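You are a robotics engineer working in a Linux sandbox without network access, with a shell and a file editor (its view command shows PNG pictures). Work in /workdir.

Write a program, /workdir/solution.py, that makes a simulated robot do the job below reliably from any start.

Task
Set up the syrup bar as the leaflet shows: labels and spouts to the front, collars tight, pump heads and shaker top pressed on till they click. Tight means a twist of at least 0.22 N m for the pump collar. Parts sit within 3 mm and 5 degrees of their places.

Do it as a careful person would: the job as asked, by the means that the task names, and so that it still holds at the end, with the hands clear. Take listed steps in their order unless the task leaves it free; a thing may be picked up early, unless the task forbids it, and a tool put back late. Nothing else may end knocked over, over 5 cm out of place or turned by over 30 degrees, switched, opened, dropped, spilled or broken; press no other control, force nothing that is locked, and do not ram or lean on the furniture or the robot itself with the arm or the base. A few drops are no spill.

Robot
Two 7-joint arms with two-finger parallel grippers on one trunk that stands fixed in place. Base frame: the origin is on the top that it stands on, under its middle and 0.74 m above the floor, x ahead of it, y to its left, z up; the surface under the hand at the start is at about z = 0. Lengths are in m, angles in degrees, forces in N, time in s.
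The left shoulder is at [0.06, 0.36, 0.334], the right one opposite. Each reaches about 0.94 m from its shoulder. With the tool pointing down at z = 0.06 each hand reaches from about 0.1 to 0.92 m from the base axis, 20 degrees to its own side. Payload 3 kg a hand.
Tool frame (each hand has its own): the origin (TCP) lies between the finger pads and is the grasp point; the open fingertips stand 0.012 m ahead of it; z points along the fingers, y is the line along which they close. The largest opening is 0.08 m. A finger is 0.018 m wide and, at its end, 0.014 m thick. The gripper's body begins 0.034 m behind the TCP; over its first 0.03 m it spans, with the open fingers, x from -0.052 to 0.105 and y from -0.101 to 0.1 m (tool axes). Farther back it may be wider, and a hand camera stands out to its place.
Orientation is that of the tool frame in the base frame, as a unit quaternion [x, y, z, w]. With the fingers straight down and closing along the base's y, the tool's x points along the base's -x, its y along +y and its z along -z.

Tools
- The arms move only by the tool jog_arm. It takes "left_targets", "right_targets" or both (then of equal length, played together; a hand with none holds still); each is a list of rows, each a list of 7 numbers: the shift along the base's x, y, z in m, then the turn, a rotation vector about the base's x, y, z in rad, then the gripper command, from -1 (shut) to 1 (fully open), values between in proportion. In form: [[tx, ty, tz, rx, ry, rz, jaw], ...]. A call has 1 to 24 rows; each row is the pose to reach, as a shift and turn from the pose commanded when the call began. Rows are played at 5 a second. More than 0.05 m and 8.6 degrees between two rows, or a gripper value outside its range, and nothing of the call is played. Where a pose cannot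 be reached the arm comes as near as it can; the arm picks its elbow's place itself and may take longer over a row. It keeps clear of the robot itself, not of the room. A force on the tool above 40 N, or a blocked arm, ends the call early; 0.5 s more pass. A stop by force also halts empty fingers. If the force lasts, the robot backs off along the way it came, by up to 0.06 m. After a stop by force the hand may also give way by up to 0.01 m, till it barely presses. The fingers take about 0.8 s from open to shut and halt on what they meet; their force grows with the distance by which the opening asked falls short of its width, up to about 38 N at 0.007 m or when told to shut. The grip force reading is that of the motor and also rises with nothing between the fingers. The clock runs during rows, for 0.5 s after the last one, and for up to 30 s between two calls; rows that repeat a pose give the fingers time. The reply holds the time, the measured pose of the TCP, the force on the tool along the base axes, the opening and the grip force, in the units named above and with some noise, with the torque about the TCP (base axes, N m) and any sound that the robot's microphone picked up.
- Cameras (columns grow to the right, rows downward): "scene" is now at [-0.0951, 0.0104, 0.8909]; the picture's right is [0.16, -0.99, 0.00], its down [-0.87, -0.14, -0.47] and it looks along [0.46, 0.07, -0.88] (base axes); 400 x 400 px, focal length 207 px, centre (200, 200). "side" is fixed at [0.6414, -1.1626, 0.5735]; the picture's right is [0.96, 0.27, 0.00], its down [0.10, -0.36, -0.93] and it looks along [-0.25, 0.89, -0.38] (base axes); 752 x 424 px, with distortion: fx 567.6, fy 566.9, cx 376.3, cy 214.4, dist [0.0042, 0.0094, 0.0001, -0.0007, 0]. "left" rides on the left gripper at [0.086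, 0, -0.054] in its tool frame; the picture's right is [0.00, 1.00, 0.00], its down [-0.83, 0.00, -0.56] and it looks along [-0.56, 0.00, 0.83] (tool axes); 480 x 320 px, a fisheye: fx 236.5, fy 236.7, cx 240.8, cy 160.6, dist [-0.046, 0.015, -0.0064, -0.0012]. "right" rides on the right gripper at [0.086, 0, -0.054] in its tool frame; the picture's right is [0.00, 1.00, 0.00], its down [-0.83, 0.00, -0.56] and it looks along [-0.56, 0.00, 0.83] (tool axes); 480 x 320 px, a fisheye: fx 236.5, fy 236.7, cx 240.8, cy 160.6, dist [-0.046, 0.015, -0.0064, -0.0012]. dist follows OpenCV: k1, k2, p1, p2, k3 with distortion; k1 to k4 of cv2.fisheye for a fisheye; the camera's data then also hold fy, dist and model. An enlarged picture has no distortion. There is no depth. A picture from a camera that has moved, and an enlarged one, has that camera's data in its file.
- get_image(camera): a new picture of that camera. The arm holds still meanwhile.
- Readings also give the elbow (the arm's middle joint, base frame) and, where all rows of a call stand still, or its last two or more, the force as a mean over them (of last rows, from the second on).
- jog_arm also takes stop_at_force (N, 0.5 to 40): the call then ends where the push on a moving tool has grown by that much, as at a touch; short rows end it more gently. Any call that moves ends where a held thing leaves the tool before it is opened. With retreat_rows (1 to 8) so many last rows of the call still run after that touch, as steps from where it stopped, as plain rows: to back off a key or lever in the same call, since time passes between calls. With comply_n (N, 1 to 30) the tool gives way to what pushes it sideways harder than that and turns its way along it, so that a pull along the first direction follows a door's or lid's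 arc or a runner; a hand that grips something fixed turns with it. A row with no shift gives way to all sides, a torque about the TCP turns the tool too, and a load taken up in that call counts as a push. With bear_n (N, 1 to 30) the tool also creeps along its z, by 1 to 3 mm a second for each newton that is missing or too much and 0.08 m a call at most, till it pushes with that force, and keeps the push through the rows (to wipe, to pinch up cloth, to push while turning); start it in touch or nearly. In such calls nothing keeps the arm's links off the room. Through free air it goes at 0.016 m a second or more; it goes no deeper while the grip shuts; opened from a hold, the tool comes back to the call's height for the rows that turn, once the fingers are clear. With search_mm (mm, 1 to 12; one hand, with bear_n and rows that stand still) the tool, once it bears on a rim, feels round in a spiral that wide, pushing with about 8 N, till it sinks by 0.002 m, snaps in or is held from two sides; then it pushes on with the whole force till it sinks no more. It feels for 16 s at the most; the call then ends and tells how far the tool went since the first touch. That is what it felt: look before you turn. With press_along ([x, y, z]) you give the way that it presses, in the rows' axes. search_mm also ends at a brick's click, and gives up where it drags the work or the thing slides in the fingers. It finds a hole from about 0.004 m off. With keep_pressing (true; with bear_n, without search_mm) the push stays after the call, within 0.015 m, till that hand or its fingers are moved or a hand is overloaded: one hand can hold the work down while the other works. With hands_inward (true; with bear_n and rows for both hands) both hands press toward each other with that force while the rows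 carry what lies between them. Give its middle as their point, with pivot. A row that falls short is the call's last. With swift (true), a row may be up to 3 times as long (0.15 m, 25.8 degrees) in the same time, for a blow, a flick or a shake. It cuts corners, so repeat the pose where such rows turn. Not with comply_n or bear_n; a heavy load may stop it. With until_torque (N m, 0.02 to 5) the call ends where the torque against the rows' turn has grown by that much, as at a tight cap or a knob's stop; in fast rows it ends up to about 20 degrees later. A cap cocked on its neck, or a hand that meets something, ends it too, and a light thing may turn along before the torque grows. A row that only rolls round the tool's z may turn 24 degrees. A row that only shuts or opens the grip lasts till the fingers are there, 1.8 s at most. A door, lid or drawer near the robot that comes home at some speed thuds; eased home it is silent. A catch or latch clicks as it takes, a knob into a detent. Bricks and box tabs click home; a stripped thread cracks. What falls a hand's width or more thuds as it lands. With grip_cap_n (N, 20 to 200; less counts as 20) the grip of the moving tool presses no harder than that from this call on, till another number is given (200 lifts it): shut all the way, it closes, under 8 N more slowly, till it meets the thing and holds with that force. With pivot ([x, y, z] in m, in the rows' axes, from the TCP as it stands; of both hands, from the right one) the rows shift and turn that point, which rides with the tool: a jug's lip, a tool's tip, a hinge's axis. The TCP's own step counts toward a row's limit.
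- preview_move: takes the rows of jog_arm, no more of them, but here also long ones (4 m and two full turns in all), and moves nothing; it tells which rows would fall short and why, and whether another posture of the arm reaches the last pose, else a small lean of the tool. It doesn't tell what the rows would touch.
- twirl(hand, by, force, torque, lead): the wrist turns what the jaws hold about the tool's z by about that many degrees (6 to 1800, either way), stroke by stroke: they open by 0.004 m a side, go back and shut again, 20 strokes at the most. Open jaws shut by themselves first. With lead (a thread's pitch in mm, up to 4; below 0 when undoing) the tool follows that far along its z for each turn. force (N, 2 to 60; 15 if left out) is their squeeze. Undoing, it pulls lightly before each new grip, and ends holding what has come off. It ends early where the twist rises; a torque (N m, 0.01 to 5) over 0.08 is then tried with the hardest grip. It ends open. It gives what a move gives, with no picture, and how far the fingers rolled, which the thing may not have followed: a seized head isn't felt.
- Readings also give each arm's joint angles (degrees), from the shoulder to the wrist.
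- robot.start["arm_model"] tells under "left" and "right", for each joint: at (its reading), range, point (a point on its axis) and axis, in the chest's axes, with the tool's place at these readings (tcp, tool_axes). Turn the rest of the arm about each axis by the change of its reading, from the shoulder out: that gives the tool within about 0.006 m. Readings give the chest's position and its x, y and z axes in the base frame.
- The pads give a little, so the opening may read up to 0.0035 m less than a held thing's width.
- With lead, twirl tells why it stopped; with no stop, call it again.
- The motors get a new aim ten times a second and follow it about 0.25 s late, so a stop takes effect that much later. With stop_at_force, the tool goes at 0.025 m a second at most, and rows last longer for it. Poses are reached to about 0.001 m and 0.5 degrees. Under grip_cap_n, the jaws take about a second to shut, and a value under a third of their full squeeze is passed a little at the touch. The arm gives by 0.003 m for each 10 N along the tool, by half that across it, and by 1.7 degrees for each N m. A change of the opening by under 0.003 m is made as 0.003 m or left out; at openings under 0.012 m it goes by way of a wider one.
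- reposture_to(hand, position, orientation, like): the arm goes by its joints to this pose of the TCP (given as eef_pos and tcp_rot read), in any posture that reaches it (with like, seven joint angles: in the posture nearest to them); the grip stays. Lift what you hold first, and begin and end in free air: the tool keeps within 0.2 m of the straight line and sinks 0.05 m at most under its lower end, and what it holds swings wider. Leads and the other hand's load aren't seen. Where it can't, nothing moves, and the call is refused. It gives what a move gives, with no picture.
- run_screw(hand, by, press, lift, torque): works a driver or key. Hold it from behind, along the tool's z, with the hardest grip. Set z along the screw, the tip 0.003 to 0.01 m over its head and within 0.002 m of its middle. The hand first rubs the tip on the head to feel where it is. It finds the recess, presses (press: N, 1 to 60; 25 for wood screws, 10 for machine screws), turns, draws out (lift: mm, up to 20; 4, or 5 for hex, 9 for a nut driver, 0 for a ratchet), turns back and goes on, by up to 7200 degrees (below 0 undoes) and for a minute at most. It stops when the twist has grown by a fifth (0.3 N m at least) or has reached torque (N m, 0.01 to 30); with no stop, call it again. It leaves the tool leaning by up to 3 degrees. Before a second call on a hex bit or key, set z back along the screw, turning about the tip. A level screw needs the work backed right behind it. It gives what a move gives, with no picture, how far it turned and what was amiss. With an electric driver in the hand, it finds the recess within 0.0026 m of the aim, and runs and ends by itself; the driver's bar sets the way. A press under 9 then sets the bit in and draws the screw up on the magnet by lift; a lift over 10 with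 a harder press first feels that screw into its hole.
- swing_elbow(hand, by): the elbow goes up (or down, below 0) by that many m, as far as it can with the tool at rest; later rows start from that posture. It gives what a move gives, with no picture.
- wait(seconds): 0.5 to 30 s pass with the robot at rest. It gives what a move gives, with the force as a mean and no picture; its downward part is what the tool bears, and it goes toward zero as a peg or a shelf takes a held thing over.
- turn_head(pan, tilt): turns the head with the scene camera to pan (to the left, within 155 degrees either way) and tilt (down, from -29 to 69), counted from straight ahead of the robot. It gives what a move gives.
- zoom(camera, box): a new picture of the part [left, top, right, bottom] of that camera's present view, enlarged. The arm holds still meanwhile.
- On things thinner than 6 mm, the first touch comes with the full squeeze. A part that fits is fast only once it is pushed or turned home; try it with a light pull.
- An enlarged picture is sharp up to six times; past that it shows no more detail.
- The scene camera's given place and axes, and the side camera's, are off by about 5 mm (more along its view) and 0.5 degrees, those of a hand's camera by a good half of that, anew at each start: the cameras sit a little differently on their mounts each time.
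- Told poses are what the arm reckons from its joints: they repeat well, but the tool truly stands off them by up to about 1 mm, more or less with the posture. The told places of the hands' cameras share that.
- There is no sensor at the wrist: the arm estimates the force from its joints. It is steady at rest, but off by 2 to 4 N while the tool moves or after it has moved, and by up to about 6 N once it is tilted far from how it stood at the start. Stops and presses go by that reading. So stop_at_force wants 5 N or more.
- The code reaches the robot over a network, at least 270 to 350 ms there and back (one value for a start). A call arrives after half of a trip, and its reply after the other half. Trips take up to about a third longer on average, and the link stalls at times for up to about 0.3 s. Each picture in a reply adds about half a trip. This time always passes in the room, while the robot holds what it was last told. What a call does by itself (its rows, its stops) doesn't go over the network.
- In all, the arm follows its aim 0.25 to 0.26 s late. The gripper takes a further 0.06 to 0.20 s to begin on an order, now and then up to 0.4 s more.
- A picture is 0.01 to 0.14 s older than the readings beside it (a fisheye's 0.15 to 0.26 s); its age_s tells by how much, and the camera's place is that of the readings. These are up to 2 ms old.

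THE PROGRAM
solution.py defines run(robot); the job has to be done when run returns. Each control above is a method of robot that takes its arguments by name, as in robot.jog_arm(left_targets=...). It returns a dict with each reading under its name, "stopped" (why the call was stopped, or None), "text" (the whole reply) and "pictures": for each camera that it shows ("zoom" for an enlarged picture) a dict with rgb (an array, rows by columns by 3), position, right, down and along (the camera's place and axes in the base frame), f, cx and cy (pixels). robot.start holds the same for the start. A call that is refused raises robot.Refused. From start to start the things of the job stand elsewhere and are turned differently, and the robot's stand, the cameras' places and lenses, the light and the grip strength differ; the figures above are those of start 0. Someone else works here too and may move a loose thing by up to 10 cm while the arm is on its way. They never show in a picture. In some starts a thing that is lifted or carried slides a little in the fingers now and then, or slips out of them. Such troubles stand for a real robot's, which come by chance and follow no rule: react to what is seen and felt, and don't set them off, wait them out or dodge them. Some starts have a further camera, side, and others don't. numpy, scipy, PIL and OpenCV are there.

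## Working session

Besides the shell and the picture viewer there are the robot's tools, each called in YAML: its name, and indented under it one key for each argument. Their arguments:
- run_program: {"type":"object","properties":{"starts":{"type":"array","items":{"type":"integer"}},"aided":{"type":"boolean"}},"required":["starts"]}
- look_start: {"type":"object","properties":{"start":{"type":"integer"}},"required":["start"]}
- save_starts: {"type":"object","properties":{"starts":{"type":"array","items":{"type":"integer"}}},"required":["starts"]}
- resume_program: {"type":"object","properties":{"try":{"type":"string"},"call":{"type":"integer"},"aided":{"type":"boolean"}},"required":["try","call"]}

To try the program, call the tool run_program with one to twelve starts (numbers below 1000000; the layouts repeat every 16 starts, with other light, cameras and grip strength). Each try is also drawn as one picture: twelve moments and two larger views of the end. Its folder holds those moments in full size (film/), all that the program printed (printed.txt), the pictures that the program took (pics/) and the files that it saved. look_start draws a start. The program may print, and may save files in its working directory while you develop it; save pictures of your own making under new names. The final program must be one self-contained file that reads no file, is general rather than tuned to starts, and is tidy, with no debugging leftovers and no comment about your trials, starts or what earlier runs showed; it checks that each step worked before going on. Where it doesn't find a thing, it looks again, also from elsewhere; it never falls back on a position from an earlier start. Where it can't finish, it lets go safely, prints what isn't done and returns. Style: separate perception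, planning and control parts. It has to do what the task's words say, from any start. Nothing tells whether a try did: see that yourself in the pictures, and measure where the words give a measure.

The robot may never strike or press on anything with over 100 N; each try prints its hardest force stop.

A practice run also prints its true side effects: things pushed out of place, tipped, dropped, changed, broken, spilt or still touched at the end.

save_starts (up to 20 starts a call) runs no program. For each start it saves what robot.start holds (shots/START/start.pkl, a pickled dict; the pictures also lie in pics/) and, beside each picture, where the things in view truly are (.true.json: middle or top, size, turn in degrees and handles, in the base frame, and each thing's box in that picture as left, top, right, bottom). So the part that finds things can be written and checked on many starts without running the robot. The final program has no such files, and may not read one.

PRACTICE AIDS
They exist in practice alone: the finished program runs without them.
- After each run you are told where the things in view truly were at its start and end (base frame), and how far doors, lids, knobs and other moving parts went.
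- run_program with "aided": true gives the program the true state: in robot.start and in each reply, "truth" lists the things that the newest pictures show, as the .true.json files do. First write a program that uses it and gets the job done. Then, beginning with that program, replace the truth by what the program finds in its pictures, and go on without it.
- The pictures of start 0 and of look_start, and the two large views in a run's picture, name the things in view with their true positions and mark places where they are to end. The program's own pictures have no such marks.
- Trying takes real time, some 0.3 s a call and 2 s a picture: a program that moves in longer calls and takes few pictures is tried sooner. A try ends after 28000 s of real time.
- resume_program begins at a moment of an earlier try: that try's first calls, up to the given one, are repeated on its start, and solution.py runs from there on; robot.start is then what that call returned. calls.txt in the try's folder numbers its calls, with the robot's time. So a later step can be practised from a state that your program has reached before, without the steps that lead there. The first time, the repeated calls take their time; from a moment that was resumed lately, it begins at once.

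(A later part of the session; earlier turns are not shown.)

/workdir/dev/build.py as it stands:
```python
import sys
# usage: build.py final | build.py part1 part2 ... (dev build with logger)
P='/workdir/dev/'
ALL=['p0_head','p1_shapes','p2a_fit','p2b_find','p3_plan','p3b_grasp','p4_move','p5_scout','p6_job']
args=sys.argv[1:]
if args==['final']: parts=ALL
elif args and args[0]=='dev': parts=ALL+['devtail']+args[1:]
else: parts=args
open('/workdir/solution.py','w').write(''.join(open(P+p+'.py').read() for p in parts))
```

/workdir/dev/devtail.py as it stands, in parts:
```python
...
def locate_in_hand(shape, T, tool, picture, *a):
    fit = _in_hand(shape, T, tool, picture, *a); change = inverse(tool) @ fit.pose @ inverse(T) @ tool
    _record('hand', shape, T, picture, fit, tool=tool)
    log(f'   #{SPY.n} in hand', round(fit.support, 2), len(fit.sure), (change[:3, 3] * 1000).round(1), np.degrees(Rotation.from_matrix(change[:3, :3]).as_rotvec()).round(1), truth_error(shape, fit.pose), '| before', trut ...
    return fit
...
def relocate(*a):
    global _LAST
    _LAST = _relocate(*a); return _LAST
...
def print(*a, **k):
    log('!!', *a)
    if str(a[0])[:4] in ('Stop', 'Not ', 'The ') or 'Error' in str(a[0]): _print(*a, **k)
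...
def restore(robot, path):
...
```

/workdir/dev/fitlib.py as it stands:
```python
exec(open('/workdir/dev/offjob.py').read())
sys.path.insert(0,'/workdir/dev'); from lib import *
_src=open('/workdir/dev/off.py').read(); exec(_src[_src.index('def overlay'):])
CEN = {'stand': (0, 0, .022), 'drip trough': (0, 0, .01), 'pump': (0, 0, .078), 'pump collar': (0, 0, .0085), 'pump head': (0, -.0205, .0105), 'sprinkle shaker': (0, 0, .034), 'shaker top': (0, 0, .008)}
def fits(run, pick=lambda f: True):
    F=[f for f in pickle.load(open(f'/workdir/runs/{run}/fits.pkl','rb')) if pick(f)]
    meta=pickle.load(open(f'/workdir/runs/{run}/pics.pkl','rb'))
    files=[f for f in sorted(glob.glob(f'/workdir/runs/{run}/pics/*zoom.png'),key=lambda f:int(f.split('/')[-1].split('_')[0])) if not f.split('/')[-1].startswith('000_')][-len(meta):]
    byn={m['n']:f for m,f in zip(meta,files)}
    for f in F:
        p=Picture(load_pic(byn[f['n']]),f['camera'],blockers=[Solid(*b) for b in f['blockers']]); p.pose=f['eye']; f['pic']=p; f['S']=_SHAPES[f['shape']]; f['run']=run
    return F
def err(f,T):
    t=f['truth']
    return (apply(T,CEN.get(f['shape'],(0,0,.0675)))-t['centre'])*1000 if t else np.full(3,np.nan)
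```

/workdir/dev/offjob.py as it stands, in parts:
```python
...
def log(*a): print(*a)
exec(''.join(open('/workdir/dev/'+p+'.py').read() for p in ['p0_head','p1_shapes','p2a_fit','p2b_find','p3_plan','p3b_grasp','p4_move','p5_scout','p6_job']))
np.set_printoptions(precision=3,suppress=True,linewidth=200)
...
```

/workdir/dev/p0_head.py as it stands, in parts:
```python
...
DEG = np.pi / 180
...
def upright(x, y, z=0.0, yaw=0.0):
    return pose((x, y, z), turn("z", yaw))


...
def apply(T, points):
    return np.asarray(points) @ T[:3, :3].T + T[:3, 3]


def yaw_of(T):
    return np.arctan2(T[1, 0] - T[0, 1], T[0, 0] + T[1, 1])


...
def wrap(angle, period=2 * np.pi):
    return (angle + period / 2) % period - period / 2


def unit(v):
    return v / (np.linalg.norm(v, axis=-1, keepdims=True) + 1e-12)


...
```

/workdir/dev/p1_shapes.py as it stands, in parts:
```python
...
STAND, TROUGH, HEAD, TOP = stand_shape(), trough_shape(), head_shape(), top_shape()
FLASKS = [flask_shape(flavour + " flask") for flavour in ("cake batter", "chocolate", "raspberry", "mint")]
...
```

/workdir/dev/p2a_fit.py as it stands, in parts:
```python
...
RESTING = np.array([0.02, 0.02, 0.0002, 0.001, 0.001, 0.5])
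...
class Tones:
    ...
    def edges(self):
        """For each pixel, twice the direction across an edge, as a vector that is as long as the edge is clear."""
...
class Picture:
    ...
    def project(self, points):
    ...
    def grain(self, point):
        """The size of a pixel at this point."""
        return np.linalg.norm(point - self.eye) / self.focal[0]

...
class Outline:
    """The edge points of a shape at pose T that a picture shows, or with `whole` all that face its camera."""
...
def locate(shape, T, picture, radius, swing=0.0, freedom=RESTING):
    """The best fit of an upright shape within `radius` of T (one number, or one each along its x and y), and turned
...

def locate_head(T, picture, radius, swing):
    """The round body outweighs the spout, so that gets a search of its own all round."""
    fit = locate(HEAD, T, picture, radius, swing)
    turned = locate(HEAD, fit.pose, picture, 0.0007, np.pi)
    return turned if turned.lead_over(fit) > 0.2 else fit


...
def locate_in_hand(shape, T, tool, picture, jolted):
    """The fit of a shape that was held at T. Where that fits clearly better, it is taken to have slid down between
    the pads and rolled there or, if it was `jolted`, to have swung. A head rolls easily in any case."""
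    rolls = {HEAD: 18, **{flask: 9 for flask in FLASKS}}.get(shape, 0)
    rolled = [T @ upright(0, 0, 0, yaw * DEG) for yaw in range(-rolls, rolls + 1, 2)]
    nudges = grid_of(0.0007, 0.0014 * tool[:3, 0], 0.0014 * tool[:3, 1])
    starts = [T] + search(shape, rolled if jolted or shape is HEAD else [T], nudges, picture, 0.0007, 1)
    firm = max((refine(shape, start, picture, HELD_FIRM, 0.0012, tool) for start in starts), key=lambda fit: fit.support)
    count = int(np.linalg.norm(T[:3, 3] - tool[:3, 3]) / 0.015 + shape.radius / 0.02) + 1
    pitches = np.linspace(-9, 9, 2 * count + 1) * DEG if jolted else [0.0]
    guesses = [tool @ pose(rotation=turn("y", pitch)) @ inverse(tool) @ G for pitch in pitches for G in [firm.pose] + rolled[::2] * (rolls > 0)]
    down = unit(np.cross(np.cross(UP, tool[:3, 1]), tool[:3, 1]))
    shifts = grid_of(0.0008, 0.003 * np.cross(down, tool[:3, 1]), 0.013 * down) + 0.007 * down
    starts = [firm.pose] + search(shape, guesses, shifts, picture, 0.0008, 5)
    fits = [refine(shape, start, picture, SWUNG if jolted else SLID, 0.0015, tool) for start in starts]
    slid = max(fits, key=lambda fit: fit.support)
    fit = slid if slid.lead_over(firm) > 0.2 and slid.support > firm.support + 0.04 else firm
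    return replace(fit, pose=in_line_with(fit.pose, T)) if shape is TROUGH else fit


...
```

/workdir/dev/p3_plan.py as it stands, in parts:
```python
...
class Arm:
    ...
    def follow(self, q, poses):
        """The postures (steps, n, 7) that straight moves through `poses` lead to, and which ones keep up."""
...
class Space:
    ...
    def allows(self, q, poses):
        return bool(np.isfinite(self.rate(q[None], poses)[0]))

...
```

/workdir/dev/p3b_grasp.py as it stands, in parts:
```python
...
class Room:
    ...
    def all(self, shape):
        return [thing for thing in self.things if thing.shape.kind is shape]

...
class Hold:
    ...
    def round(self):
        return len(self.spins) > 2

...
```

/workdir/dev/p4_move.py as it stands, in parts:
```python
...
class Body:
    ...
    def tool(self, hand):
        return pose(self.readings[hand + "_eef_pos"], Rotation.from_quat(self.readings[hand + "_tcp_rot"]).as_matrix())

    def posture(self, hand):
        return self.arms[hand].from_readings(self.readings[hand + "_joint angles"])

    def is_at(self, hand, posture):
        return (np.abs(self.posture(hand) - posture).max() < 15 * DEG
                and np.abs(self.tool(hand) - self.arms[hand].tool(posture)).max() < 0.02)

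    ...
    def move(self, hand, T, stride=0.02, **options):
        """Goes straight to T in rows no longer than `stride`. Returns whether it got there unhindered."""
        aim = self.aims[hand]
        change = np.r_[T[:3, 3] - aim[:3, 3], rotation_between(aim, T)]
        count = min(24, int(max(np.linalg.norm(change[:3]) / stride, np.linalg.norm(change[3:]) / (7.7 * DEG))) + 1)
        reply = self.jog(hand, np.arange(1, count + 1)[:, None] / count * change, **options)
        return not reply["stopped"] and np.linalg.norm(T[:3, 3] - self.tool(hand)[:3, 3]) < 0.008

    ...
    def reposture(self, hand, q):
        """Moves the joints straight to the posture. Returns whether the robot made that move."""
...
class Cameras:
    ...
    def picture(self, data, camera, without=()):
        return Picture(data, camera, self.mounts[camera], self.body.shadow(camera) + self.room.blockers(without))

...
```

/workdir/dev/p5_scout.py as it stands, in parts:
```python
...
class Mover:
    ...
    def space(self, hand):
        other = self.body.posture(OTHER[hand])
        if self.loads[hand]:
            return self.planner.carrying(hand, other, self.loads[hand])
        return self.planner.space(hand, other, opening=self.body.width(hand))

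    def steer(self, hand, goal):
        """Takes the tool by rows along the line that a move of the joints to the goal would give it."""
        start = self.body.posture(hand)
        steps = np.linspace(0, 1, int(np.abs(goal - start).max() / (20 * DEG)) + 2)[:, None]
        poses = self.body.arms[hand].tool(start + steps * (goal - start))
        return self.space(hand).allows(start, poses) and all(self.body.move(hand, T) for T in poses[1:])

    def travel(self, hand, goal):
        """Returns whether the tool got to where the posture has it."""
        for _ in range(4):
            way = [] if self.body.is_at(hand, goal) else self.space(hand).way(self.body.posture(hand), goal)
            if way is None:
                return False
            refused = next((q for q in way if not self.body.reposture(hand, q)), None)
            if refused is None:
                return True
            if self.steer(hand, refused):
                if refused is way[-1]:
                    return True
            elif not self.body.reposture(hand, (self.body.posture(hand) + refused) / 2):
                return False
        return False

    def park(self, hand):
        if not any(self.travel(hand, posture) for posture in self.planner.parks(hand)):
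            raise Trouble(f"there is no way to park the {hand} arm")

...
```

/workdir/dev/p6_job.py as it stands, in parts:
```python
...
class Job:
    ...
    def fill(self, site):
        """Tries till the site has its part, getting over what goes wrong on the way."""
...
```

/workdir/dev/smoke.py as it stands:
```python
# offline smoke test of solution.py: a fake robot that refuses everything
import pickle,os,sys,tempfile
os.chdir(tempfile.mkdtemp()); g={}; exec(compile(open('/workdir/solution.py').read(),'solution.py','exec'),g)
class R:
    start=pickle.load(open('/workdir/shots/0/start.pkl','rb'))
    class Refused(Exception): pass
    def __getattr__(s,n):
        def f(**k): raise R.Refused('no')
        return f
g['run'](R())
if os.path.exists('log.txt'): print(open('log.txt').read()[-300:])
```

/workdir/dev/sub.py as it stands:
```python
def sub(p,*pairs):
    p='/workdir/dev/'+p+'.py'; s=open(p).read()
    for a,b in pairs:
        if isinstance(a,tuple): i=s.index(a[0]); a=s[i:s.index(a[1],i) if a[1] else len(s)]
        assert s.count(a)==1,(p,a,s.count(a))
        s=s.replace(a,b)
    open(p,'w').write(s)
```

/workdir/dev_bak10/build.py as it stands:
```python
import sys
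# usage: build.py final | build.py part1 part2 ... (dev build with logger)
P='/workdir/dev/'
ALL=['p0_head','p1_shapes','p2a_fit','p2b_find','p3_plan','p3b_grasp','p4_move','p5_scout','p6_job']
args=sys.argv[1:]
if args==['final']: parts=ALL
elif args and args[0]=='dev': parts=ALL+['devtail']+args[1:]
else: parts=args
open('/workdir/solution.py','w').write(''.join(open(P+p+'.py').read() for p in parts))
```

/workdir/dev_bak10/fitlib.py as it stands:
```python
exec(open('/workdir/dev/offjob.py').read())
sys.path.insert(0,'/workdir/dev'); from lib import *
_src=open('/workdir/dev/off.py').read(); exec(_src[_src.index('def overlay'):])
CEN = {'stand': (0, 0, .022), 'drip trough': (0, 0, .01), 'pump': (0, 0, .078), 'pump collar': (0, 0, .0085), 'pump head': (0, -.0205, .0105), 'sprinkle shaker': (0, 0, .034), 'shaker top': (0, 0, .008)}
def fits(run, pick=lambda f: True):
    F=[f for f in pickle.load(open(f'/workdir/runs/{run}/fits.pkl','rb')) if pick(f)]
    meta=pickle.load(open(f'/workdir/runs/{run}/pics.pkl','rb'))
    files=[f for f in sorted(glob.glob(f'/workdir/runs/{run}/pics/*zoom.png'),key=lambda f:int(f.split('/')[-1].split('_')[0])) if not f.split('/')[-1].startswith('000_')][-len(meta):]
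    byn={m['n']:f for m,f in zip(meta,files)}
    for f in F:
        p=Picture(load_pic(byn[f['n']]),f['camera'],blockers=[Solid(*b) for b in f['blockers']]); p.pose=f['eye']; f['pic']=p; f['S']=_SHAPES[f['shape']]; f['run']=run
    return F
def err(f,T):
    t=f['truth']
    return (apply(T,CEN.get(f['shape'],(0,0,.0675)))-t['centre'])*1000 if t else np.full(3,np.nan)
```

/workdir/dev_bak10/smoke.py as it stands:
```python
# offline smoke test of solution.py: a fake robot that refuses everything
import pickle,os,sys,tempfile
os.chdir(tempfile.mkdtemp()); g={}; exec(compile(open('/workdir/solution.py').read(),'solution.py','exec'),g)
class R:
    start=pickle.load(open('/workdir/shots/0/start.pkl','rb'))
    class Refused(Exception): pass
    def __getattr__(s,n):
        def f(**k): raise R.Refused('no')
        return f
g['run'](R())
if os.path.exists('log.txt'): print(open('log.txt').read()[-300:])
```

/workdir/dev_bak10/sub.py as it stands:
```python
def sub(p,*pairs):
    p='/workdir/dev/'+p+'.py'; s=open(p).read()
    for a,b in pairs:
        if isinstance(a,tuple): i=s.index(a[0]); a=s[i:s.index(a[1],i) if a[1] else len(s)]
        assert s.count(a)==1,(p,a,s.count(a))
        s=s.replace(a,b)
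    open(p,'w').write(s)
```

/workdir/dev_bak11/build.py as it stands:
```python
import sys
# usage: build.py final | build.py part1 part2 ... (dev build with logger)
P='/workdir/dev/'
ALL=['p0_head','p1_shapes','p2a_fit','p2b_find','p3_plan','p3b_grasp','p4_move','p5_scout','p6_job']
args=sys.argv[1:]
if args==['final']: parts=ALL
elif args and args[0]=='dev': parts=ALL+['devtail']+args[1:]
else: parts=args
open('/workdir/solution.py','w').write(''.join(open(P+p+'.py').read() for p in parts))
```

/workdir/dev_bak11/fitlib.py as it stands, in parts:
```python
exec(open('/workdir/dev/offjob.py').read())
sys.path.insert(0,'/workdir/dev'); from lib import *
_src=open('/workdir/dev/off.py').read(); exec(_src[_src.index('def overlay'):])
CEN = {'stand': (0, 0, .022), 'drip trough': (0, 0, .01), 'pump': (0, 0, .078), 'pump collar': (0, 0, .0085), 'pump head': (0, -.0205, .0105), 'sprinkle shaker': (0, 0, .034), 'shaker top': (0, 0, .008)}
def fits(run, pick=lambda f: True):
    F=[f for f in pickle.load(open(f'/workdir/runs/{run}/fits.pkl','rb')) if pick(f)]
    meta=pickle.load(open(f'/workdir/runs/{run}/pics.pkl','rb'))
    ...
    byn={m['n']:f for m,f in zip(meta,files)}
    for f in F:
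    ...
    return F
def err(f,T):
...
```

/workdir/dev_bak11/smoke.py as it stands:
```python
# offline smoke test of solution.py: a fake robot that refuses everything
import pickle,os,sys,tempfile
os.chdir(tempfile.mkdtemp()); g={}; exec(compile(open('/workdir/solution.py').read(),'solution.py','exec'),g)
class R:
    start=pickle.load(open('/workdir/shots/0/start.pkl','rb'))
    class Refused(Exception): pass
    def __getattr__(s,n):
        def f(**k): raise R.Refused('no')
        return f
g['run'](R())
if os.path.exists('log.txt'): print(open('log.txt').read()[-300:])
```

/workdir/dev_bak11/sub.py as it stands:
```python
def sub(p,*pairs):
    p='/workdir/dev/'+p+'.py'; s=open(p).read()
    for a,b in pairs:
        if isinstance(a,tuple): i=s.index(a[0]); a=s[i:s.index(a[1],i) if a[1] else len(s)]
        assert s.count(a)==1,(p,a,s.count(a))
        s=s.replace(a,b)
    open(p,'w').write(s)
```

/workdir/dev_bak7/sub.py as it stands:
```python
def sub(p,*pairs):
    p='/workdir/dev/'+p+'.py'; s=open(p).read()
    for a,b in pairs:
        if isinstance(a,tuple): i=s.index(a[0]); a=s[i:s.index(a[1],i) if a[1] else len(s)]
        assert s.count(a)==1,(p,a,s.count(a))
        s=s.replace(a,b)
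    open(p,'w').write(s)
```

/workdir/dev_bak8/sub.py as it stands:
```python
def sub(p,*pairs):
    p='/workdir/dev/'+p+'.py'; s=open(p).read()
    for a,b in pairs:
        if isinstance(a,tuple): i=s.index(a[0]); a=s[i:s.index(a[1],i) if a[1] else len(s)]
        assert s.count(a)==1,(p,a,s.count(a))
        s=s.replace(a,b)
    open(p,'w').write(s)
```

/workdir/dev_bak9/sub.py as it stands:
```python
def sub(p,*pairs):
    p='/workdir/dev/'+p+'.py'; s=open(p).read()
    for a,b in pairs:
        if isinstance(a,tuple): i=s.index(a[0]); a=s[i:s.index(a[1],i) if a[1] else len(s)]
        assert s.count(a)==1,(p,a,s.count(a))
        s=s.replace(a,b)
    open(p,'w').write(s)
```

```bash
cd /workdir; export OMP_NUM_THREADS=1 OPENBLAS_NUM_THREADS=1; sed -n '/^def head_shape/,/^def /p' dev/p1_shapes.py; cat > dev/t51.py <<'E'
exec(open('/workdir/dev/fitlib.py').read())
rows=[]
for run in sorted(r.split('/')[-1] for r in glob.glob('/workdir/runs/03[6-9]_*')):
    try: F=fits(run,lambda f:f['shape']=='pump head' and f['truth'])
    except Exception as e: continue
    for f in F:
        p=f['pic']; o=Outline(HEAD,f['T'],p); sp=o.local[:,1]<-0.02
        # sensitivity: how much the edges move across themselves (mm) per degree of yaw
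        T2=f['T']@upright(0,0,0,DEG); uv2=p.project(apply(T2,o.local[:,:3])); g=((uv2-o.uv)*o.across).sum(1)*p.grain(f['T'][:3,3])*1000
        dy=lambda T:np.degrees(wrap(yaw_of(T)-f['truth']['yaw']*DEG))
        look=unit(p.eye-f['T'][:3,3]); el=np.degrees(np.arcsin(look[2])); az=np.degrees(np.arccos(np.clip(unit(look*[1,1,0])@-f['T'][:3,1],-1,1)))
        rows.append((f['kind'],sp.sum(),np.sqrt((g[sp]**2).sum()),el,az,dy(f['T']),dy(f['fit']),f['support'],run[4:],f['n'],f['T'][2,3]>0.1))
pickle.dump(rows,open('/workdir/v/t51.pkl','wb'))
for kind in ('rest','hand'):
    R=sorted((r for r in rows if r[0]==kind),key=lambda r:r[2]); print(kind,len(R))
    for r in R[:22]+[r for r in R[22:] if abs(r[6])>2.5]: print('  n %d sens %.1f el %.0f az %.0f prior %.1f err %.1f sup %.2f %s %d %s'%r[1:])
E
python3 dev/t51.py
```

```text
def head_shape():
    body = round_shape("pump head", [(0.014, 0, 0.0188)],
                       [(0.014, 0.0188), (0.012, 0.0209), (0.014, 0.0137), (0.014, 0.0), (0.0046, 0.0)], 0.02)
    sides, tip, heights = span(0, 0.004), -0.0552, ((0.0192, 0.0163), (0.011, 0.0104))
    spout = [segment((x, -0.014, root), (x, tip, end), 0.0015) for x in sides for root, end in heights]
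    spout += [segment((sides[0], tip, z), (sides[1], tip, z), 0.0015) for _, z in heights]
    spout += [segment((x, tip, 0.0104), (x, tip, 0.0163), 0.0015) for x in sides]
    solids = body.bulk + [box(sides, (tip, -0.01), (0.011, 0.0163)),
                          box(sides, (0.0003, 0.045), (-0.004, 0)).moved(pose((0, tip, 0.0163), turn("x", 4 * DEG)))]
    return replace(body, creases=body.creases + spout, opaque=solids, bulk=body.bulk + [box(sides, (tip, -0.01), (0.0105, 0.019))],
                   symmetry=2 * np.pi)


def top_shape():
rest 341
  n 0 sens 0.0 el 14 az 179 prior 30.9 err 30.9 sup 0.57 start150 582 True
  n 0 sens 0.0 el 14 az 171 prior 21.9 err 32.8 sup 0.45 start182 530 True
  n 0 sens 0.0 el 14 az 178 prior 32.9 err 23.3 sup 0.39 start182 534 True
  n 2 sens 0.0 el 14 az 163 prior 14.1 err 22.4 sup 0.50 start182 526 True
  n 3 sens 0.0 el 14 az 170 prior 19.9 err 30.8 sup 0.62 start150 578 True
  n 13 sens 0.2 el 15 az 116 prior -31.2 err -33.3 sup 0.58 start181 534 True
  n 24 sens 0.2 el 16 az 130 prior -18.2 err -31.6 sup 0.62 start181 530 True
  n 33 sens 0.3 el 16 az 137 prior -11.1 err -18.4 sup 0.63 start181 526 True
  n 53 sens 0.4 el 14 az 144 prior -0.7 err 0.3 sup 0.53 start150 559 False
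  n 55 sens 0.5 el 14 az 145 prior -0.5 err -1.5 sup 0.47 start182 506 False
  n 55 sens 0.6 el 15 az 145 prior 0.1 err -0.0 sup 0.54 start181 509 False
  n 6 sens 0.7 el 14 az 163 prior 12.7 err 20.4 sup 0.52 start150 574 True
  n 26 sens 2.0 el 24 az 162 prior -0.2 err -0.0 sup 0.63 start168 436 False
  n 79 sens 2.2 el 25 az 80 prior -0.2 err -1.2 sup 0.70 start168 461 False
  n 79 sens 2.3 el 26 az 76 prior -0.9 err -2.0 sup 0.72 start163 496 False
  n 78 sens 2.4 el 26 az 79 prior -0.6 err -1.2 sup 0.67 start147 484 False
  n 78 sens 2.4 el 26 az 78 prior -0.7 err -1.5 sup 0.67 start179 489 False
  n 78 sens 2.4 el 27 az 79 prior -0.6 err -1.4 sup 0.59 start152 419 False
  n 40 sens 2.5 el 25 az 160 prior -1.9 err -0.5 sup 0.61 start168 451 True
  n 54 sens 2.8 el 26 az 159 prior -0.8 err -0.1 sup 0.61 start153 582 True
  n 55 sens 2.8 el 27 az 158 prior -0.4 err -1.3 sup 0.65 start153 569 False
  n 30 sens 2.9 el 36 az 179 prior 0.0 err -0.1 sup 0.74 start177 524 False
  n 77 sens 5.0 el 58 az 122 prior 30.9 err 33.8 sup 0.43 start150 585 True
hand 68
  n 2 sens 0.0 el 13 az 145 prior -3.2 err 14.1 sup 0.48 start182 514 True
  n 9 sens 0.0 el 14 az 144 prior -6.1 err 12.5 sup 0.60 start150 568 True
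  n 9 sens 0.0 el 16 az 145 prior -3.3 err -10.8 sup 0.64 start181 516 True
  n 20 sens 1.2 el 24 az 161 prior 0.2 err -1.4 sup 0.66 start168 443 True
  n 37 sens 1.7 el 26 az 158 prior -0.9 err -0.8 sup 0.63 start153 576 True
  n 37 sens 2.0 el 26 az 161 prior -0.7 err -0.6 sup 0.62 start152 403 True
  n 11 sens 2.0 el 67 az 146 prior -3.7 err 0.6 sup 0.71 start157 619 True
  n 79 sens 2.3 el 25 az 79 prior -2.2 err -2.2 sup 0.70 start168 470 False
  n 69 sens 2.3 el 26 az 78 prior -1.0 err -1.7 sup 0.70 start147 494 False
  n 69 sens 2.3 el 26 az 77 prior -2.2 err -2.3 sup 0.77 start163 506 False
  n 69 sens 2.3 el 26 az 80 prior -1.8 err -2.1 sup 0.68 start152 426 False
  n 69 sens 2.3 el 27 az 77 prior -1.2 err -1.3 sup 0.70 start179 500 False
  n 32 sens 3.0 el 37 az 180 prior -0.0 err 0.8 sup 0.63 start177 532 True
  n 33 sens 3.6 el 66 az 158 prior 0.7 err 0.1 sup 0.79 start145 493 True
  n 43 sens 3.8 el 38 az 179 prior -0.1 err 0.2 sup 0.65 start180 593 True
  n 35 sens 3.9 el 53 az 180 prior -0.6 err -0.6 sup 0.78 start179 424 True
  n 45 sens 4.0 el 38 az 179 prior 0.8 err 0.6 sup 0.65 start182 489 True
  n 47 sens 4.1 el 38 az 180 prior -0.4 err -0.2 sup 0.65 start154 505 True
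  n 48 sens 4.2 el 38 az 179 prior -0.2 err -0.1 sup 0.55 start150 543 True
  n 61 sens 4.2 el 38 az 159 prior 0.0 err 0.0 sup 0.65 start176 531 True
  n 65 sens 4.3 el 39 az 160 prior -0.2 err 15.7 sup 0.56 start144 529 True
  n 66 sens 4.5 el 38 az 160 prior -0.1 err -0.3 sup 0.55 start158 459 True
```

```bash
cd /workdir; export OMP_NUM_THREADS=1 OPENBLAS_NUM_THREADS=1; python3 - <<'E'
exec(open('/workdir/dev/sub.py').read())
sub('p2a_fit',
('''def locate_head(T, picture, radius, swing):
    """The round body outweighs the spout, so that gets a search of its own all round."""
''','''def shows_turn(shape, T, picture):
    """Whether the picture can tell how the shape is turned about its axis: a turn of a degree has to move its edges."""
    outline = Outline(shape, T, picture)
    shifts = picture.project(apply(T @ upright(0, 0, 0, DEG), outline.local[:, :3])) - outline.uv
    return np.linalg.norm((shifts * outline.across).sum(1)) * picture.grain(T[:3, 3]) > 0.001


def locate_head(T, picture, radius, swing):
    """The round body outweighs the spout, so that gets a search of its own all round, unless it is out of sight."""
    if not shows_turn(HEAD, T, picture):
        return locate(HEAD, T, picture, radius, 0.0, np.r_[RESTING[:5], 0.001])
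'''),
('''    rolls = {HEAD: 18, **{flask: 9 for flask in FLASKS}}.get(shape, 0)
''','''    rolls = {HEAD: 18, **{flask: 9 for flask in FLASKS}}.get(shape, 0) * shows_turn(shape, T, picture)
'''))
sub('p5_scout',
('''        for _ in range(4):
            unseen = [quarter''','''        for _ in range(7):
            unseen = [quarter'''),
(('    def steer(self','    def park(self'),'''    def steer(self, hand, goal, slack):
        """Takes the tool by rows along the line that a move of the joints to the goal would give it, provided that the
        joints end within `slack` of that goal."""
        arm, start = self.body.arms[hand], self.body.posture(hand)
        steps = np.linspace(0, 1, int(np.abs(goal - start).max() / (20 * DEG)) + 2)[:, None]
        poses = arm.tool(start + steps * (goal - start))
        return (np.abs(arm.follow(start[None], poses)[0][-1, 0] - goal).max() < slack and self.space(hand).allows(start, poses)
                and all(self.body.move(hand, T) for T in poses[1:]))

    def travel(self, hand, goal):
        """Returns whether the tool got to where the posture has it. A move that the robot refuses is made by rows or in part."""
        for _ in range(6):
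            way = [] if self.body.is_at(hand, goal) else self.space(hand).way(self.body.posture(hand), goal)
            if way is None:
                return False
            refused = next((q for q in way if not self.body.reposture(hand, q)), None)
            if refused is None:
                return True
            start = self.body.posture(hand)
            if self.steer(hand, refused, np.inf if refused is way[-1] else 35 * DEG):
                if refused is way[-1]:
                    return True
            elif not any(self.body.reposture(hand, start + share * (refused - start)) for share in (0.5, 0.25, 0.12)):
                return False
        return False

'''))
E
cat > dev/t52.py <<'E'
exec(open('/workdir/dev/fitlib.py').read())
for run in ['036_start150','039_start181','039_start182','038_start168','036_start153']:
    for f in fits(run,lambda f:f['shape']=='pump head' and f['truth']):
        p=f['pic']; dy=lambda T:np.degrees(wrap(yaw_of(T)-f['truth']['yaw']*DEG))
        o=Outline(HEAD,f['T'],p); g=np.linalg.norm(((p.project(apply(f['T']@upright(0,0,0,DEG),o.local[:,:3]))-o.uv)*o.across).sum(1))*p.grain(f['T'][:3,3])*1000
        if g<2.6:
            fit=locate_in_hand(HEAD,f['T'],f['tool'],p,False) if f['kind']=='hand' else relocate(HEAD,f['T'],p,*f['args'])
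            print(run,f['n'],f['kind'],'g %.2f prior %.1f old %.1f new %.1f sup %.2f %.2f'%(g,dy(f['T']),dy(f['fit']),dy(fit.pose),f['support'],fit.support),err(f,f['fit']).round(1),err(f,fit.pose).round(1))
    for f in fits(run,lambda f:'flask' in f['shape'] and f['kind']=='hand'): assert shows_turn(f['S'],f['T'],f['pic']),(run,f['n'])
E
python3 dev/t52.py
```

```text
036_start150 559 rest g 0.43 prior -0.7 old 0.3 new -0.7 sup 0.53 0.52 [ 1.  -1.5 -0.7] [ 0.6 -1.5 -0.7]Traceback (most recent call last):
  File "/workdir/dev/t52.py", line 7, in <module>
    fit=locate_in_hand(HEAD,f['T'],f['tool'],p,False) if f['kind']=='hand' else relocate(HEAD,f['T'],p,*f['args'])
        ~~~~~~~~~~~~~~^^^^^^^^^^^^^^^^^^^^^^^^^^^^^^^
  File "<string>", line 655, in locate_in_hand
TypeError: can't multiply sequence by non-int of type 'numpy.bool'
```

```bash
cd /workdir; export OMP_NUM_THREADS=1 OPENBLAS_NUM_THREADS=1; python3 - <<'E'
exec(open('/workdir/dev/sub.py').read())
sub('p2a_fit',('''.get(shape, 0) * shows_turn(shape, T, picture)
''','''.get(shape, 0) if shows_turn(shape, T, picture) else 0
'''))
E
python3 dev/t52.py
```

```text
036_start150 559 rest g 0.43 prior -0.7 old 0.3 new -0.7 sup 0.53 0.52 [ 1.  -1.5 -0.7] [ 0.6 -1.5 -0.7]
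036_start150 568 hand g 0.04 prior -6.1 old 12.5 new -5.4 sup 0.60 0.55 [ 0.8 -4.1  0.2] [-0.6  2.2  0.3]
036_start150 574 rest g 0.71 prior 12.7 old 20.4 new 12.7 sup 0.52 0.53 [-1.2 -8.1 -0.1] [-1.5 -5.3 -0.1]
036_start150 578 rest g 0.01 prior 19.9 old 30.8 new 19.9 sup 0.62 0.61 [ -1.9 -11.1  -0.2] [-2.6 -7.3 -0.2]
036_start150 582 rest g 0.01 prior 30.9 old 30.9 new 30.9 sup 0.57 0.57 [ -4.  -10.8  -0. ] [ -4.  -10.8  -0. ]
039_start181 509 rest g 0.56 prior 0.1 old -0.0 new 0.1 sup 0.54 0.54 [ 1.2 -1.5 -0.3] [ 1.2 -1.5 -0.3]
039_start181 516 hand g 0.06 prior -3.3 old -10.8 new -2.9 sup 0.64 0.60 [-0.4  2.3 -0.1] [-0.7 -0.6 -0.2]
039_start181 526 rest g 0.34 prior -11.1 old -18.4 new -11.1 sup 0.63 0.58 [-0.7  4.4 -0.4] [-0.9  1.7 -0.5]
039_start181 530 rest g 0.27 prior -18.2 old -31.6 new -18.2 sup 0.62 0.58 [-0.8  9.  -0.2] [-1.3  4.2 -0.3]
039_start181 534 rest g 0.21 prior -31.2 old -33.3 new -31.2 sup 0.58 0.57 [-3.2  8.4 -0.2] [-3.2  7.7 -0.2]
039_start182 506 rest g 0.46 prior -0.5 old -1.5 new -0.5 sup 0.47 0.47 [ 0.7 -2.1 -0.2] [ 1.  -2.2 -0.2]
039_start182 514 hand g 0.06 prior -3.2 old 14.1 new -3.8 sup 0.48 0.49 [-0.6 -6.9  0.2] [-1.7 -0.6  0.2]
039_start182 526 rest g 0.06 prior 14.1 old 22.4 new 14.1 sup 0.50 0.50 [ -1.6 -10.2  -0.2] [-2.  -7.2 -0.2]
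039_start182 530 rest g 0.01 prior 21.9 old 32.8 new 21.9 sup 0.45 0.43 [ -2.4 -12.9  -0.1] [-2.9 -9.  -0.1]
039_start182 534 rest g 0.01 prior 32.9 old 23.3 new 32.9 sup 0.39 0.39 [-4.7 -9.2 -0.2] [ -4.8 -12.6  -0.2]
038_start168 436 rest g 2.06 prior -0.2 old -0.0 new -0.0 sup 0.63 0.63 [ 1.2 -1.3 -0.2] [ 1.2 -1.3 -0.2]
038_start168 443 hand g 1.24 prior 0.2 old -1.4 new -1.4 sup 0.66 0.66 [-0.6  0.   0.1] [-0.6  0.   0.1]
038_start168 451 rest g 2.51 prior -1.9 old -0.5 new -0.5 sup 0.61 0.61 [-1.3 -0.8 -0.4] [-1.3 -0.8 -0.4]
038_start168 461 rest g 2.28 prior -0.2 old -1.2 new -1.2 sup 0.70 0.70 [ 1.7  0.9 -0.3] [ 1.7  0.9 -0.3]
038_start168 470 hand g 2.30 prior -2.2 old -2.2 new -2.2 sup 0.70 0.70 [ 0.1  1.2 -0. ] [ 0.1  1.2 -0. ]
036_start153 576 hand g 1.80 prior -0.9 old -0.8 new -0.8 sup 0.63 0.63 [-1.2  0.2 -0.1] [-1.2  0.2 -0.1]
```

```bash
cd /workdir; grep -l "restore(" dev/x*.py dev/base_x.py; cat dev/base_x.py | head -20; cat dev/x14.py
```

```text
import numpy as np, cv2, pickle, time, json
from scipy.spatial.transform import Rotation as Rot
LOG=open('log.txt','w')
def log(*a): print(*a,file=LOG,flush=True)
def down(yaw,tilt=0):
    """yaw: direction (deg) in which the camera looks (tool -x); tilt: fingers lean toward that direction"""
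    return (Rot.from_euler('z',yaw,degrees=True)*Rot.from_euler('y',180-tilt,degrees=True)).as_matrix()
class X:
    def __init__(s,robot): s.robot=robot; s.r=robot.start; s.jaw={'left':1,'right':1}; s.n=0
    def call(s,name,**k):
        r=getattr(s.robot,name)(**k); s.n+=1
        if 'left_eef_pos' in r: s.r=r
        kk={a:b for a,b in k.items() if 'targets' not in a}
        extra=[l for l in r['text'].split('\n') if not l.startswith(('left_','right_','chest','head pan','time_s','left joints','right joints'))]
        h='left' if 'left_targets' in k or k.get('hand')=='left' or k.get('camera')=='left' else 'right'
        if name in('zoom','get_image'): log(s.n,name,kk)
        else: log(s.n,name,kk,'t',r.get('time_s'),h,r.get(h+'_eef_pos'),r.get(h+'_tcp_rot'),'F',r.get(h+'_ft_force'),'T',r.get(h+'_ft_torque'),'w',r.get(h+'_width'),r.get(h+'_grip_force'),'q',r.get(h+'_joint angles'),extra)
        return r
    def pose(s,h): return np.array(s.r[h+'_eef_pos']),Rot.from_quat(s.r[h+'_tcp_rot']).as_matrix()
    def go(s,h,p,R=None,jaw=None,step=0.04,**k):

def experiment(robot):
    job = Job(robot); job.explore()
    def ends(self, trough):
        picture = self.cameras.overview([trough])
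        _pickle.dump(dict(rgb=picture.rgb, pose=picture.pose, focal=picture.focal, centre=picture.centre, blockers=[(b.frame, b.half, b.radius) for b in picture.blockers], T=trough.pose, truth=truth_of(TROUGH, trough.pose, .12)[0]), open(f'ends_{SPY.n}.pkl', 'wb'))
        _ends(self, trough)
    _ends, Scout.check_ends = Scout.check_ends, ends
    job.fill(job.sites[0])
```

```bash
cd /workdir; cat > dev/x15.py <<'E'

def experiment(robot):
    job = restore(robot, '/workdir/runs/039_start189/cp_458.pkl')
    for site in [s for s in job.sites if not s.done and s.shape is HEAD]:
        job.fill(site)
E
python3 dev/build.py dev; python3 dev/smoke.py | tail -2; python3 dev/build.py dev x15
```

```text
REAL 0 cpu 1 MB 97
```

resume_program:
  try: "039_start189"
  call: 458
  aided: true

```text
start 189: the program ran to its end; ended at 1444 s after 109 calls; force stops 0; side effects: none; picture: runs/040_start189/film.png
truly, at the start (base frame, m): syrup stand middle [0.384, -0.144, 0.022], turned -90.0 degrees; drip trough middle [0.244, -0.102, 0.01], turned 84.0 degrees; cake batter syrup flask middle [0.426, 0.194, 0.068], turned -33.0 degrees; pump middle [0.438, -0.415, 0.084], turned -88.0 degrees; chocolate syrup flask middle [0.052, 0.162, 0.068], turned 31.0 degrees; pump middle [0.44, -0.467, 0.084], turned -88.0 degrees; raspberry syrup flask middle [0.519, 0.207, 0.068], turned -117.0 degrees; pump middle [0.442, -0.519, 0.084], turned -88.0 degrees; mint syrup flask middle [0.502, -0.087, 0.068], turned -129.0 degrees; pump middle [0.444, -0.571, 0.084], turned -88.0 degrees; sprinkle shaker middle [0.406, 0.3, 0.034], turned -60.0 degrees; pump collar middle [0.225, -0.385, 0.009], turned -102.0 degrees; pump head middle [0.346, -0.401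, 0.011], turned -26.0 degrees; pump collar middle [0.162, -0.431, 0.009], turned -101.0 degrees; pump head middle [0.334, -0.495, 0.011], turned -4.0 degrees; pump collar middle [0.232, -0.477, 0.009], turned -113.0 degrees
truly, at the end (base frame, m): syrup stand middle [0.384, -0.144, 0.022], turned -90.0 degrees; drip trough middle [0.35, -0.106, 0.026], turned 90.0 degrees; cake batter syrup flask middle [0.409, 0.008, 0.084], turned -88.0 degrees; pump middle [0.408, 0.008, 0.113], turned -59.0 degrees; chocolate syrup flask middle [0.408, -0.069, 0.084], turned -91.0 degrees; pump middle [0.408, -0.069, 0.113], turned -31.0 degrees; raspberry syrup flask middle [0.41, -0.144, 0.084], turned -89.0 degrees; pump middle [0.409, -0.143, 0.113], turned -29.0 degrees; mint syrup flask middle [0.41, -0.22, 0.084], turned -89.0 degrees; pump middle [0.411, -0.22, 0.113], turned -29.0 degrees; sprinkle shaker middle [0.406, 0.3, 0.034], turned -60.0 degrees; pump collar middle [0.409, 0.008, 0.147], turned -171.0 degrees; pump head middle [0.388, -0.07, 0.191], turned -88.0 degrees; pump collar middle [0.41, -0.22, 0.147], turned 67.0 degrees; pump head middle [0.389, -0.143, 0.191], turned -90.0 degrees; pump collar middle [0.408, -0.069, 0.147], turned -5.0 degrees
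```

```bash
cd /workdir; R=1 Q=1 W=200 dev/lg 040_start189 458 500 | uniq | grep -v "^ #"; grep '!!' runs/040_start189/log.txt
```

```text
#459 rep r p [0.5899 -0.4623 0.2388] F [1.8 0.4 0.5] w 0.046 0.1 q [-24.1 1.8 13.6 134.3 -6.6 34.2 25.3] dq 19 
#460 rep r p [0.1367 -0.7651 0.0945] F [0.3 -0.4 -0.8] w 0.046 0.1 q [-125.7 12.4 32.7 153.9 -73.0 3.1 57.4] dq 6 
#461 rep r p [0.3407 -0.3922 0.084] F [0.8 -1.8 -0.5] w 0.046 0.1 q [-79.1 11.6 46.4 161.3 -125.0 -6.0 62.9] dq 7 
#462 jog r d=[0. 0. 0.] j=0.15 n=1 p [0.3406 -0.3927 0.0838] F [0.8 -2.1 -0.3] w 0.046 0.0 
#464 jog r d=[4.5 3.1 -19.3] j=0.15 n=2 p [0.3448 -0.3894 0.0645] F [-0.4 -0.5 0.7] w 0.046 0.0 
#465 jog {F10} r d=[11.3 6.3 -48.3] j=0.15 n=3 p [0.3565 -0.3831 0.016] F [0.5 -0.7 1.0] w 0.046 0.1 
#467 jog r d=[0.2 0.2 -0. ] j=0.15 n=1 p [0.3563 -0.3829 0.0161] F [0.0 -0.5 0.9] w 0.046 0.1 
#468 jog r d=[0. 0. 0.] j=-1.00 n=1 p [0.3563 -0.383 0.016] F [-0.1 -0.5 1.0] w 0.027 33.7 
#469 jog r d=[0. 0. 40.] j=-1.00 n=3 p [0.3556 -0.3828 0.056] F [0.4 -0.7 -1.6] w 0.027 34.2 
#470 rep r p [0.2462 -0.5922 0.1047] F [0.7 -0.4 -0.2] w 0.027 33.9 q [-89.1 5.1 14.7 158.9 -123.7 -13.7 69.0] dq 8 
#471 reposture_to {} REFUSED it found no way there; nothing moved right [0.473 -0.727 0.212] [-67.5 7.3 26.8 133.0 -25.5 31.1 60.6]
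#471 reposture_to {} REFUSED it found no way there; nothing moved right [0.37 -0.737 0.158] [-78.3 6.2 20.7 145.9 -74.6 8.7 64.8]
#471 rep r p [0.3134 -0.6803 0.1259] F [0.7 -1.3 -0.5] w 0.027 34.1 q [-79.9 5.7 13.9 151.8 -101.9 -3.0 69.8] dq 4 
#472 rep r p [0.4857 -0.6774 0.2021] F [0.1 -0.6 -1.6] w 0.027 33.3 q [-50.6 4.2 14.3 138.8 -33.9 25.8 54.5] dq 7 
#473 rep r p [0.5676 -0.2124 0.2275] F [-0.6 -0.9 -1.4] w 0.027 33.7 q [-6.7 1.6 24.8 136.7 -26.3 33.6 63.5] dq 18 
#474 rep r p [0.4083 -0.0695 0.241] F [1.5 0.0 1.2] w 0.027 33.7 q [20.4 -10.4 23.2 145.5 -16.4 41.9 89.7] dq 1 
#476 jog r d=[-0. 0.1 -0.6] r0.6 j=-1.00 n=1 p [0.4092 -0.0696 0.2411] F [1.6 -0.1 1.0] w 0.027 33.7 
#477 jog {F8} r d=[0. 0. -31.] j=-1.00 n=2 p [0.4096 -0.0696 0.21] F [0.7 1.4 0.6] w 0.027 33.7 
#478 jog r d=[-0.4 0.3 -0.3] j=-1.00 n=1 p [0.4084 -0.0685 0.2091] F [0.4 0.7 -0.1] w 0.027 34.1 
#479 jog r d=[0.3 -0.3 0.2] j=-1.00 n=1 p [0.409 -0.069 0.209] F [0.3 0.5 -0.8] w 0.027 34.4 
#480 jog {F7} r d=[0. 0. -20.7] j=-1.00 n=11 p [0.4094 -0.0692 0.2034] F [-0.4 -0.1 -0.3] w 0.027 33.5 stopped in row 6: FORCE
#481 jog {F22} r d=[0. 0. -24.1] j=-1.00 n=13 p [0.4097 -0.0691 0.196] F [-0.4 -0.7 1.0] w 0.027 34.2 heard: snap | stopped in row 11: FORCE
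#482 jog r d=[0. 0. 0.] j=0.15 n=1 p [0.4096 -0.0691 0.1959] F [0.2 -0.1 0.1] w 0.046 0.0 
#484 jog r d=[-14.9 10.2 67.6] j=0.15 n=4 p [0.3937 -0.0589 0.2636] F [-0.8 1.0 -1.2] w 0.046 0.0 
#485 rep r p [0.368 -0.0456 0.3447] F [0.1 -0.1 -1.6] w 0.046 0.1 q [27.2 -20.2 17.2 137.3 6.4 62.0 70.2] dq 2 
 done head of the chocolate flask [(chocolate s [0.408 -0.069 0.084] -91.0 0) (pump [0.408 -0.069 0.113] -31.0 0) (pump head [0.388 -0.07 0.191] -88.0 0) (pump collar [0.408 -0.069 0.147] -5.0 0)]
== head of the raspberry flask
CHECKPOINT 486 cpu 13 real 507
#487 rep r p [0.3145 -0.5039 0.2768] F [1.6 2.7 -0.1] w 0.046 0.0 q [-56.3 -43.5 10.4 166.4 40.1 68.2 61.2] dq 2 
#488 rep r p [0.3142 -0.5038 0.0773] F [0.9 -0.2 -0.4] w 0.046 0.1 q [-49.2 -0.4 13.4 167.0 71.2 31.8 26.1] dq 3 
#489 jog r d=[0. 0. 0.] j=0.15 n=1 p [0.3143 -0.5038 0.0775] F [0.9 -0.2 -0.5] w 0.046 0.1 
#491 jog r d=[5.6 8.7 -17.3] j=0.15 n=2 p [0.3195 -0.4942 0.0605] F [0.8 -0.4 0.4] w 0.046 0.1 
#492 jog {F10} r d=[15.8 19.4 -43.3] j=0.15 n=3 p [0.3357 -0.4748 0.0166] F [0.6 -1.3 0.1] w 0.046 0.0 
#494 jog r d=[-0.4 -0.5 0.2] j=0.15 n=1 p [0.3357 -0.4757 0.0174] F [0.6 -0.2 -0.5] w 0.046 0.1 
#495 jog r d=[-0.4 0. -0.3] j=0.15 n=1 p [0.3346 -0.4756 0.017] F [0.1 0.2 -0.8] w 0.046 0.0 
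#496 jog r d=[0.3 -0. -0.1] j=0.15 n=1 p [0.3357 -0.4755 0.0168] F [-0.7 -1.1 -0.1] w 0.046 0.0 
#497 jog r d=[-0.4 -0.1 0.1] j=0.15 n=1 p [0.3345 -0.4755 0.017] F [0.3 -1.1 0.2] w 0.046 0.0 
#498 jog r d=[0. 0. 0.] j=-1.00 n=1 p [0.3345 -0.4755 0.017] F [0.3 -1.0 0.2] w 0.027 33.8 
#499 jog r d=[0. 0. 40.] j=-1.00 n=3 p [0.3342 -0.4751 0.057] F [0.3 -1.3 -1.4] w 0.027 34.0 
#500 rep r p [0.3039 -0.5988 0.0843] F [0.5 0.3 -0.1] w 0.027 34.1 q [-51.3 2.2 7.9 161.7 105.5 21.2 32.6] dq 5 
```

```bash
cd /workdir; python3 dev/build.py dev; python3 dev/smoke.py | tail -2
```

```text
REAL 0 cpu 1 MB 97
```

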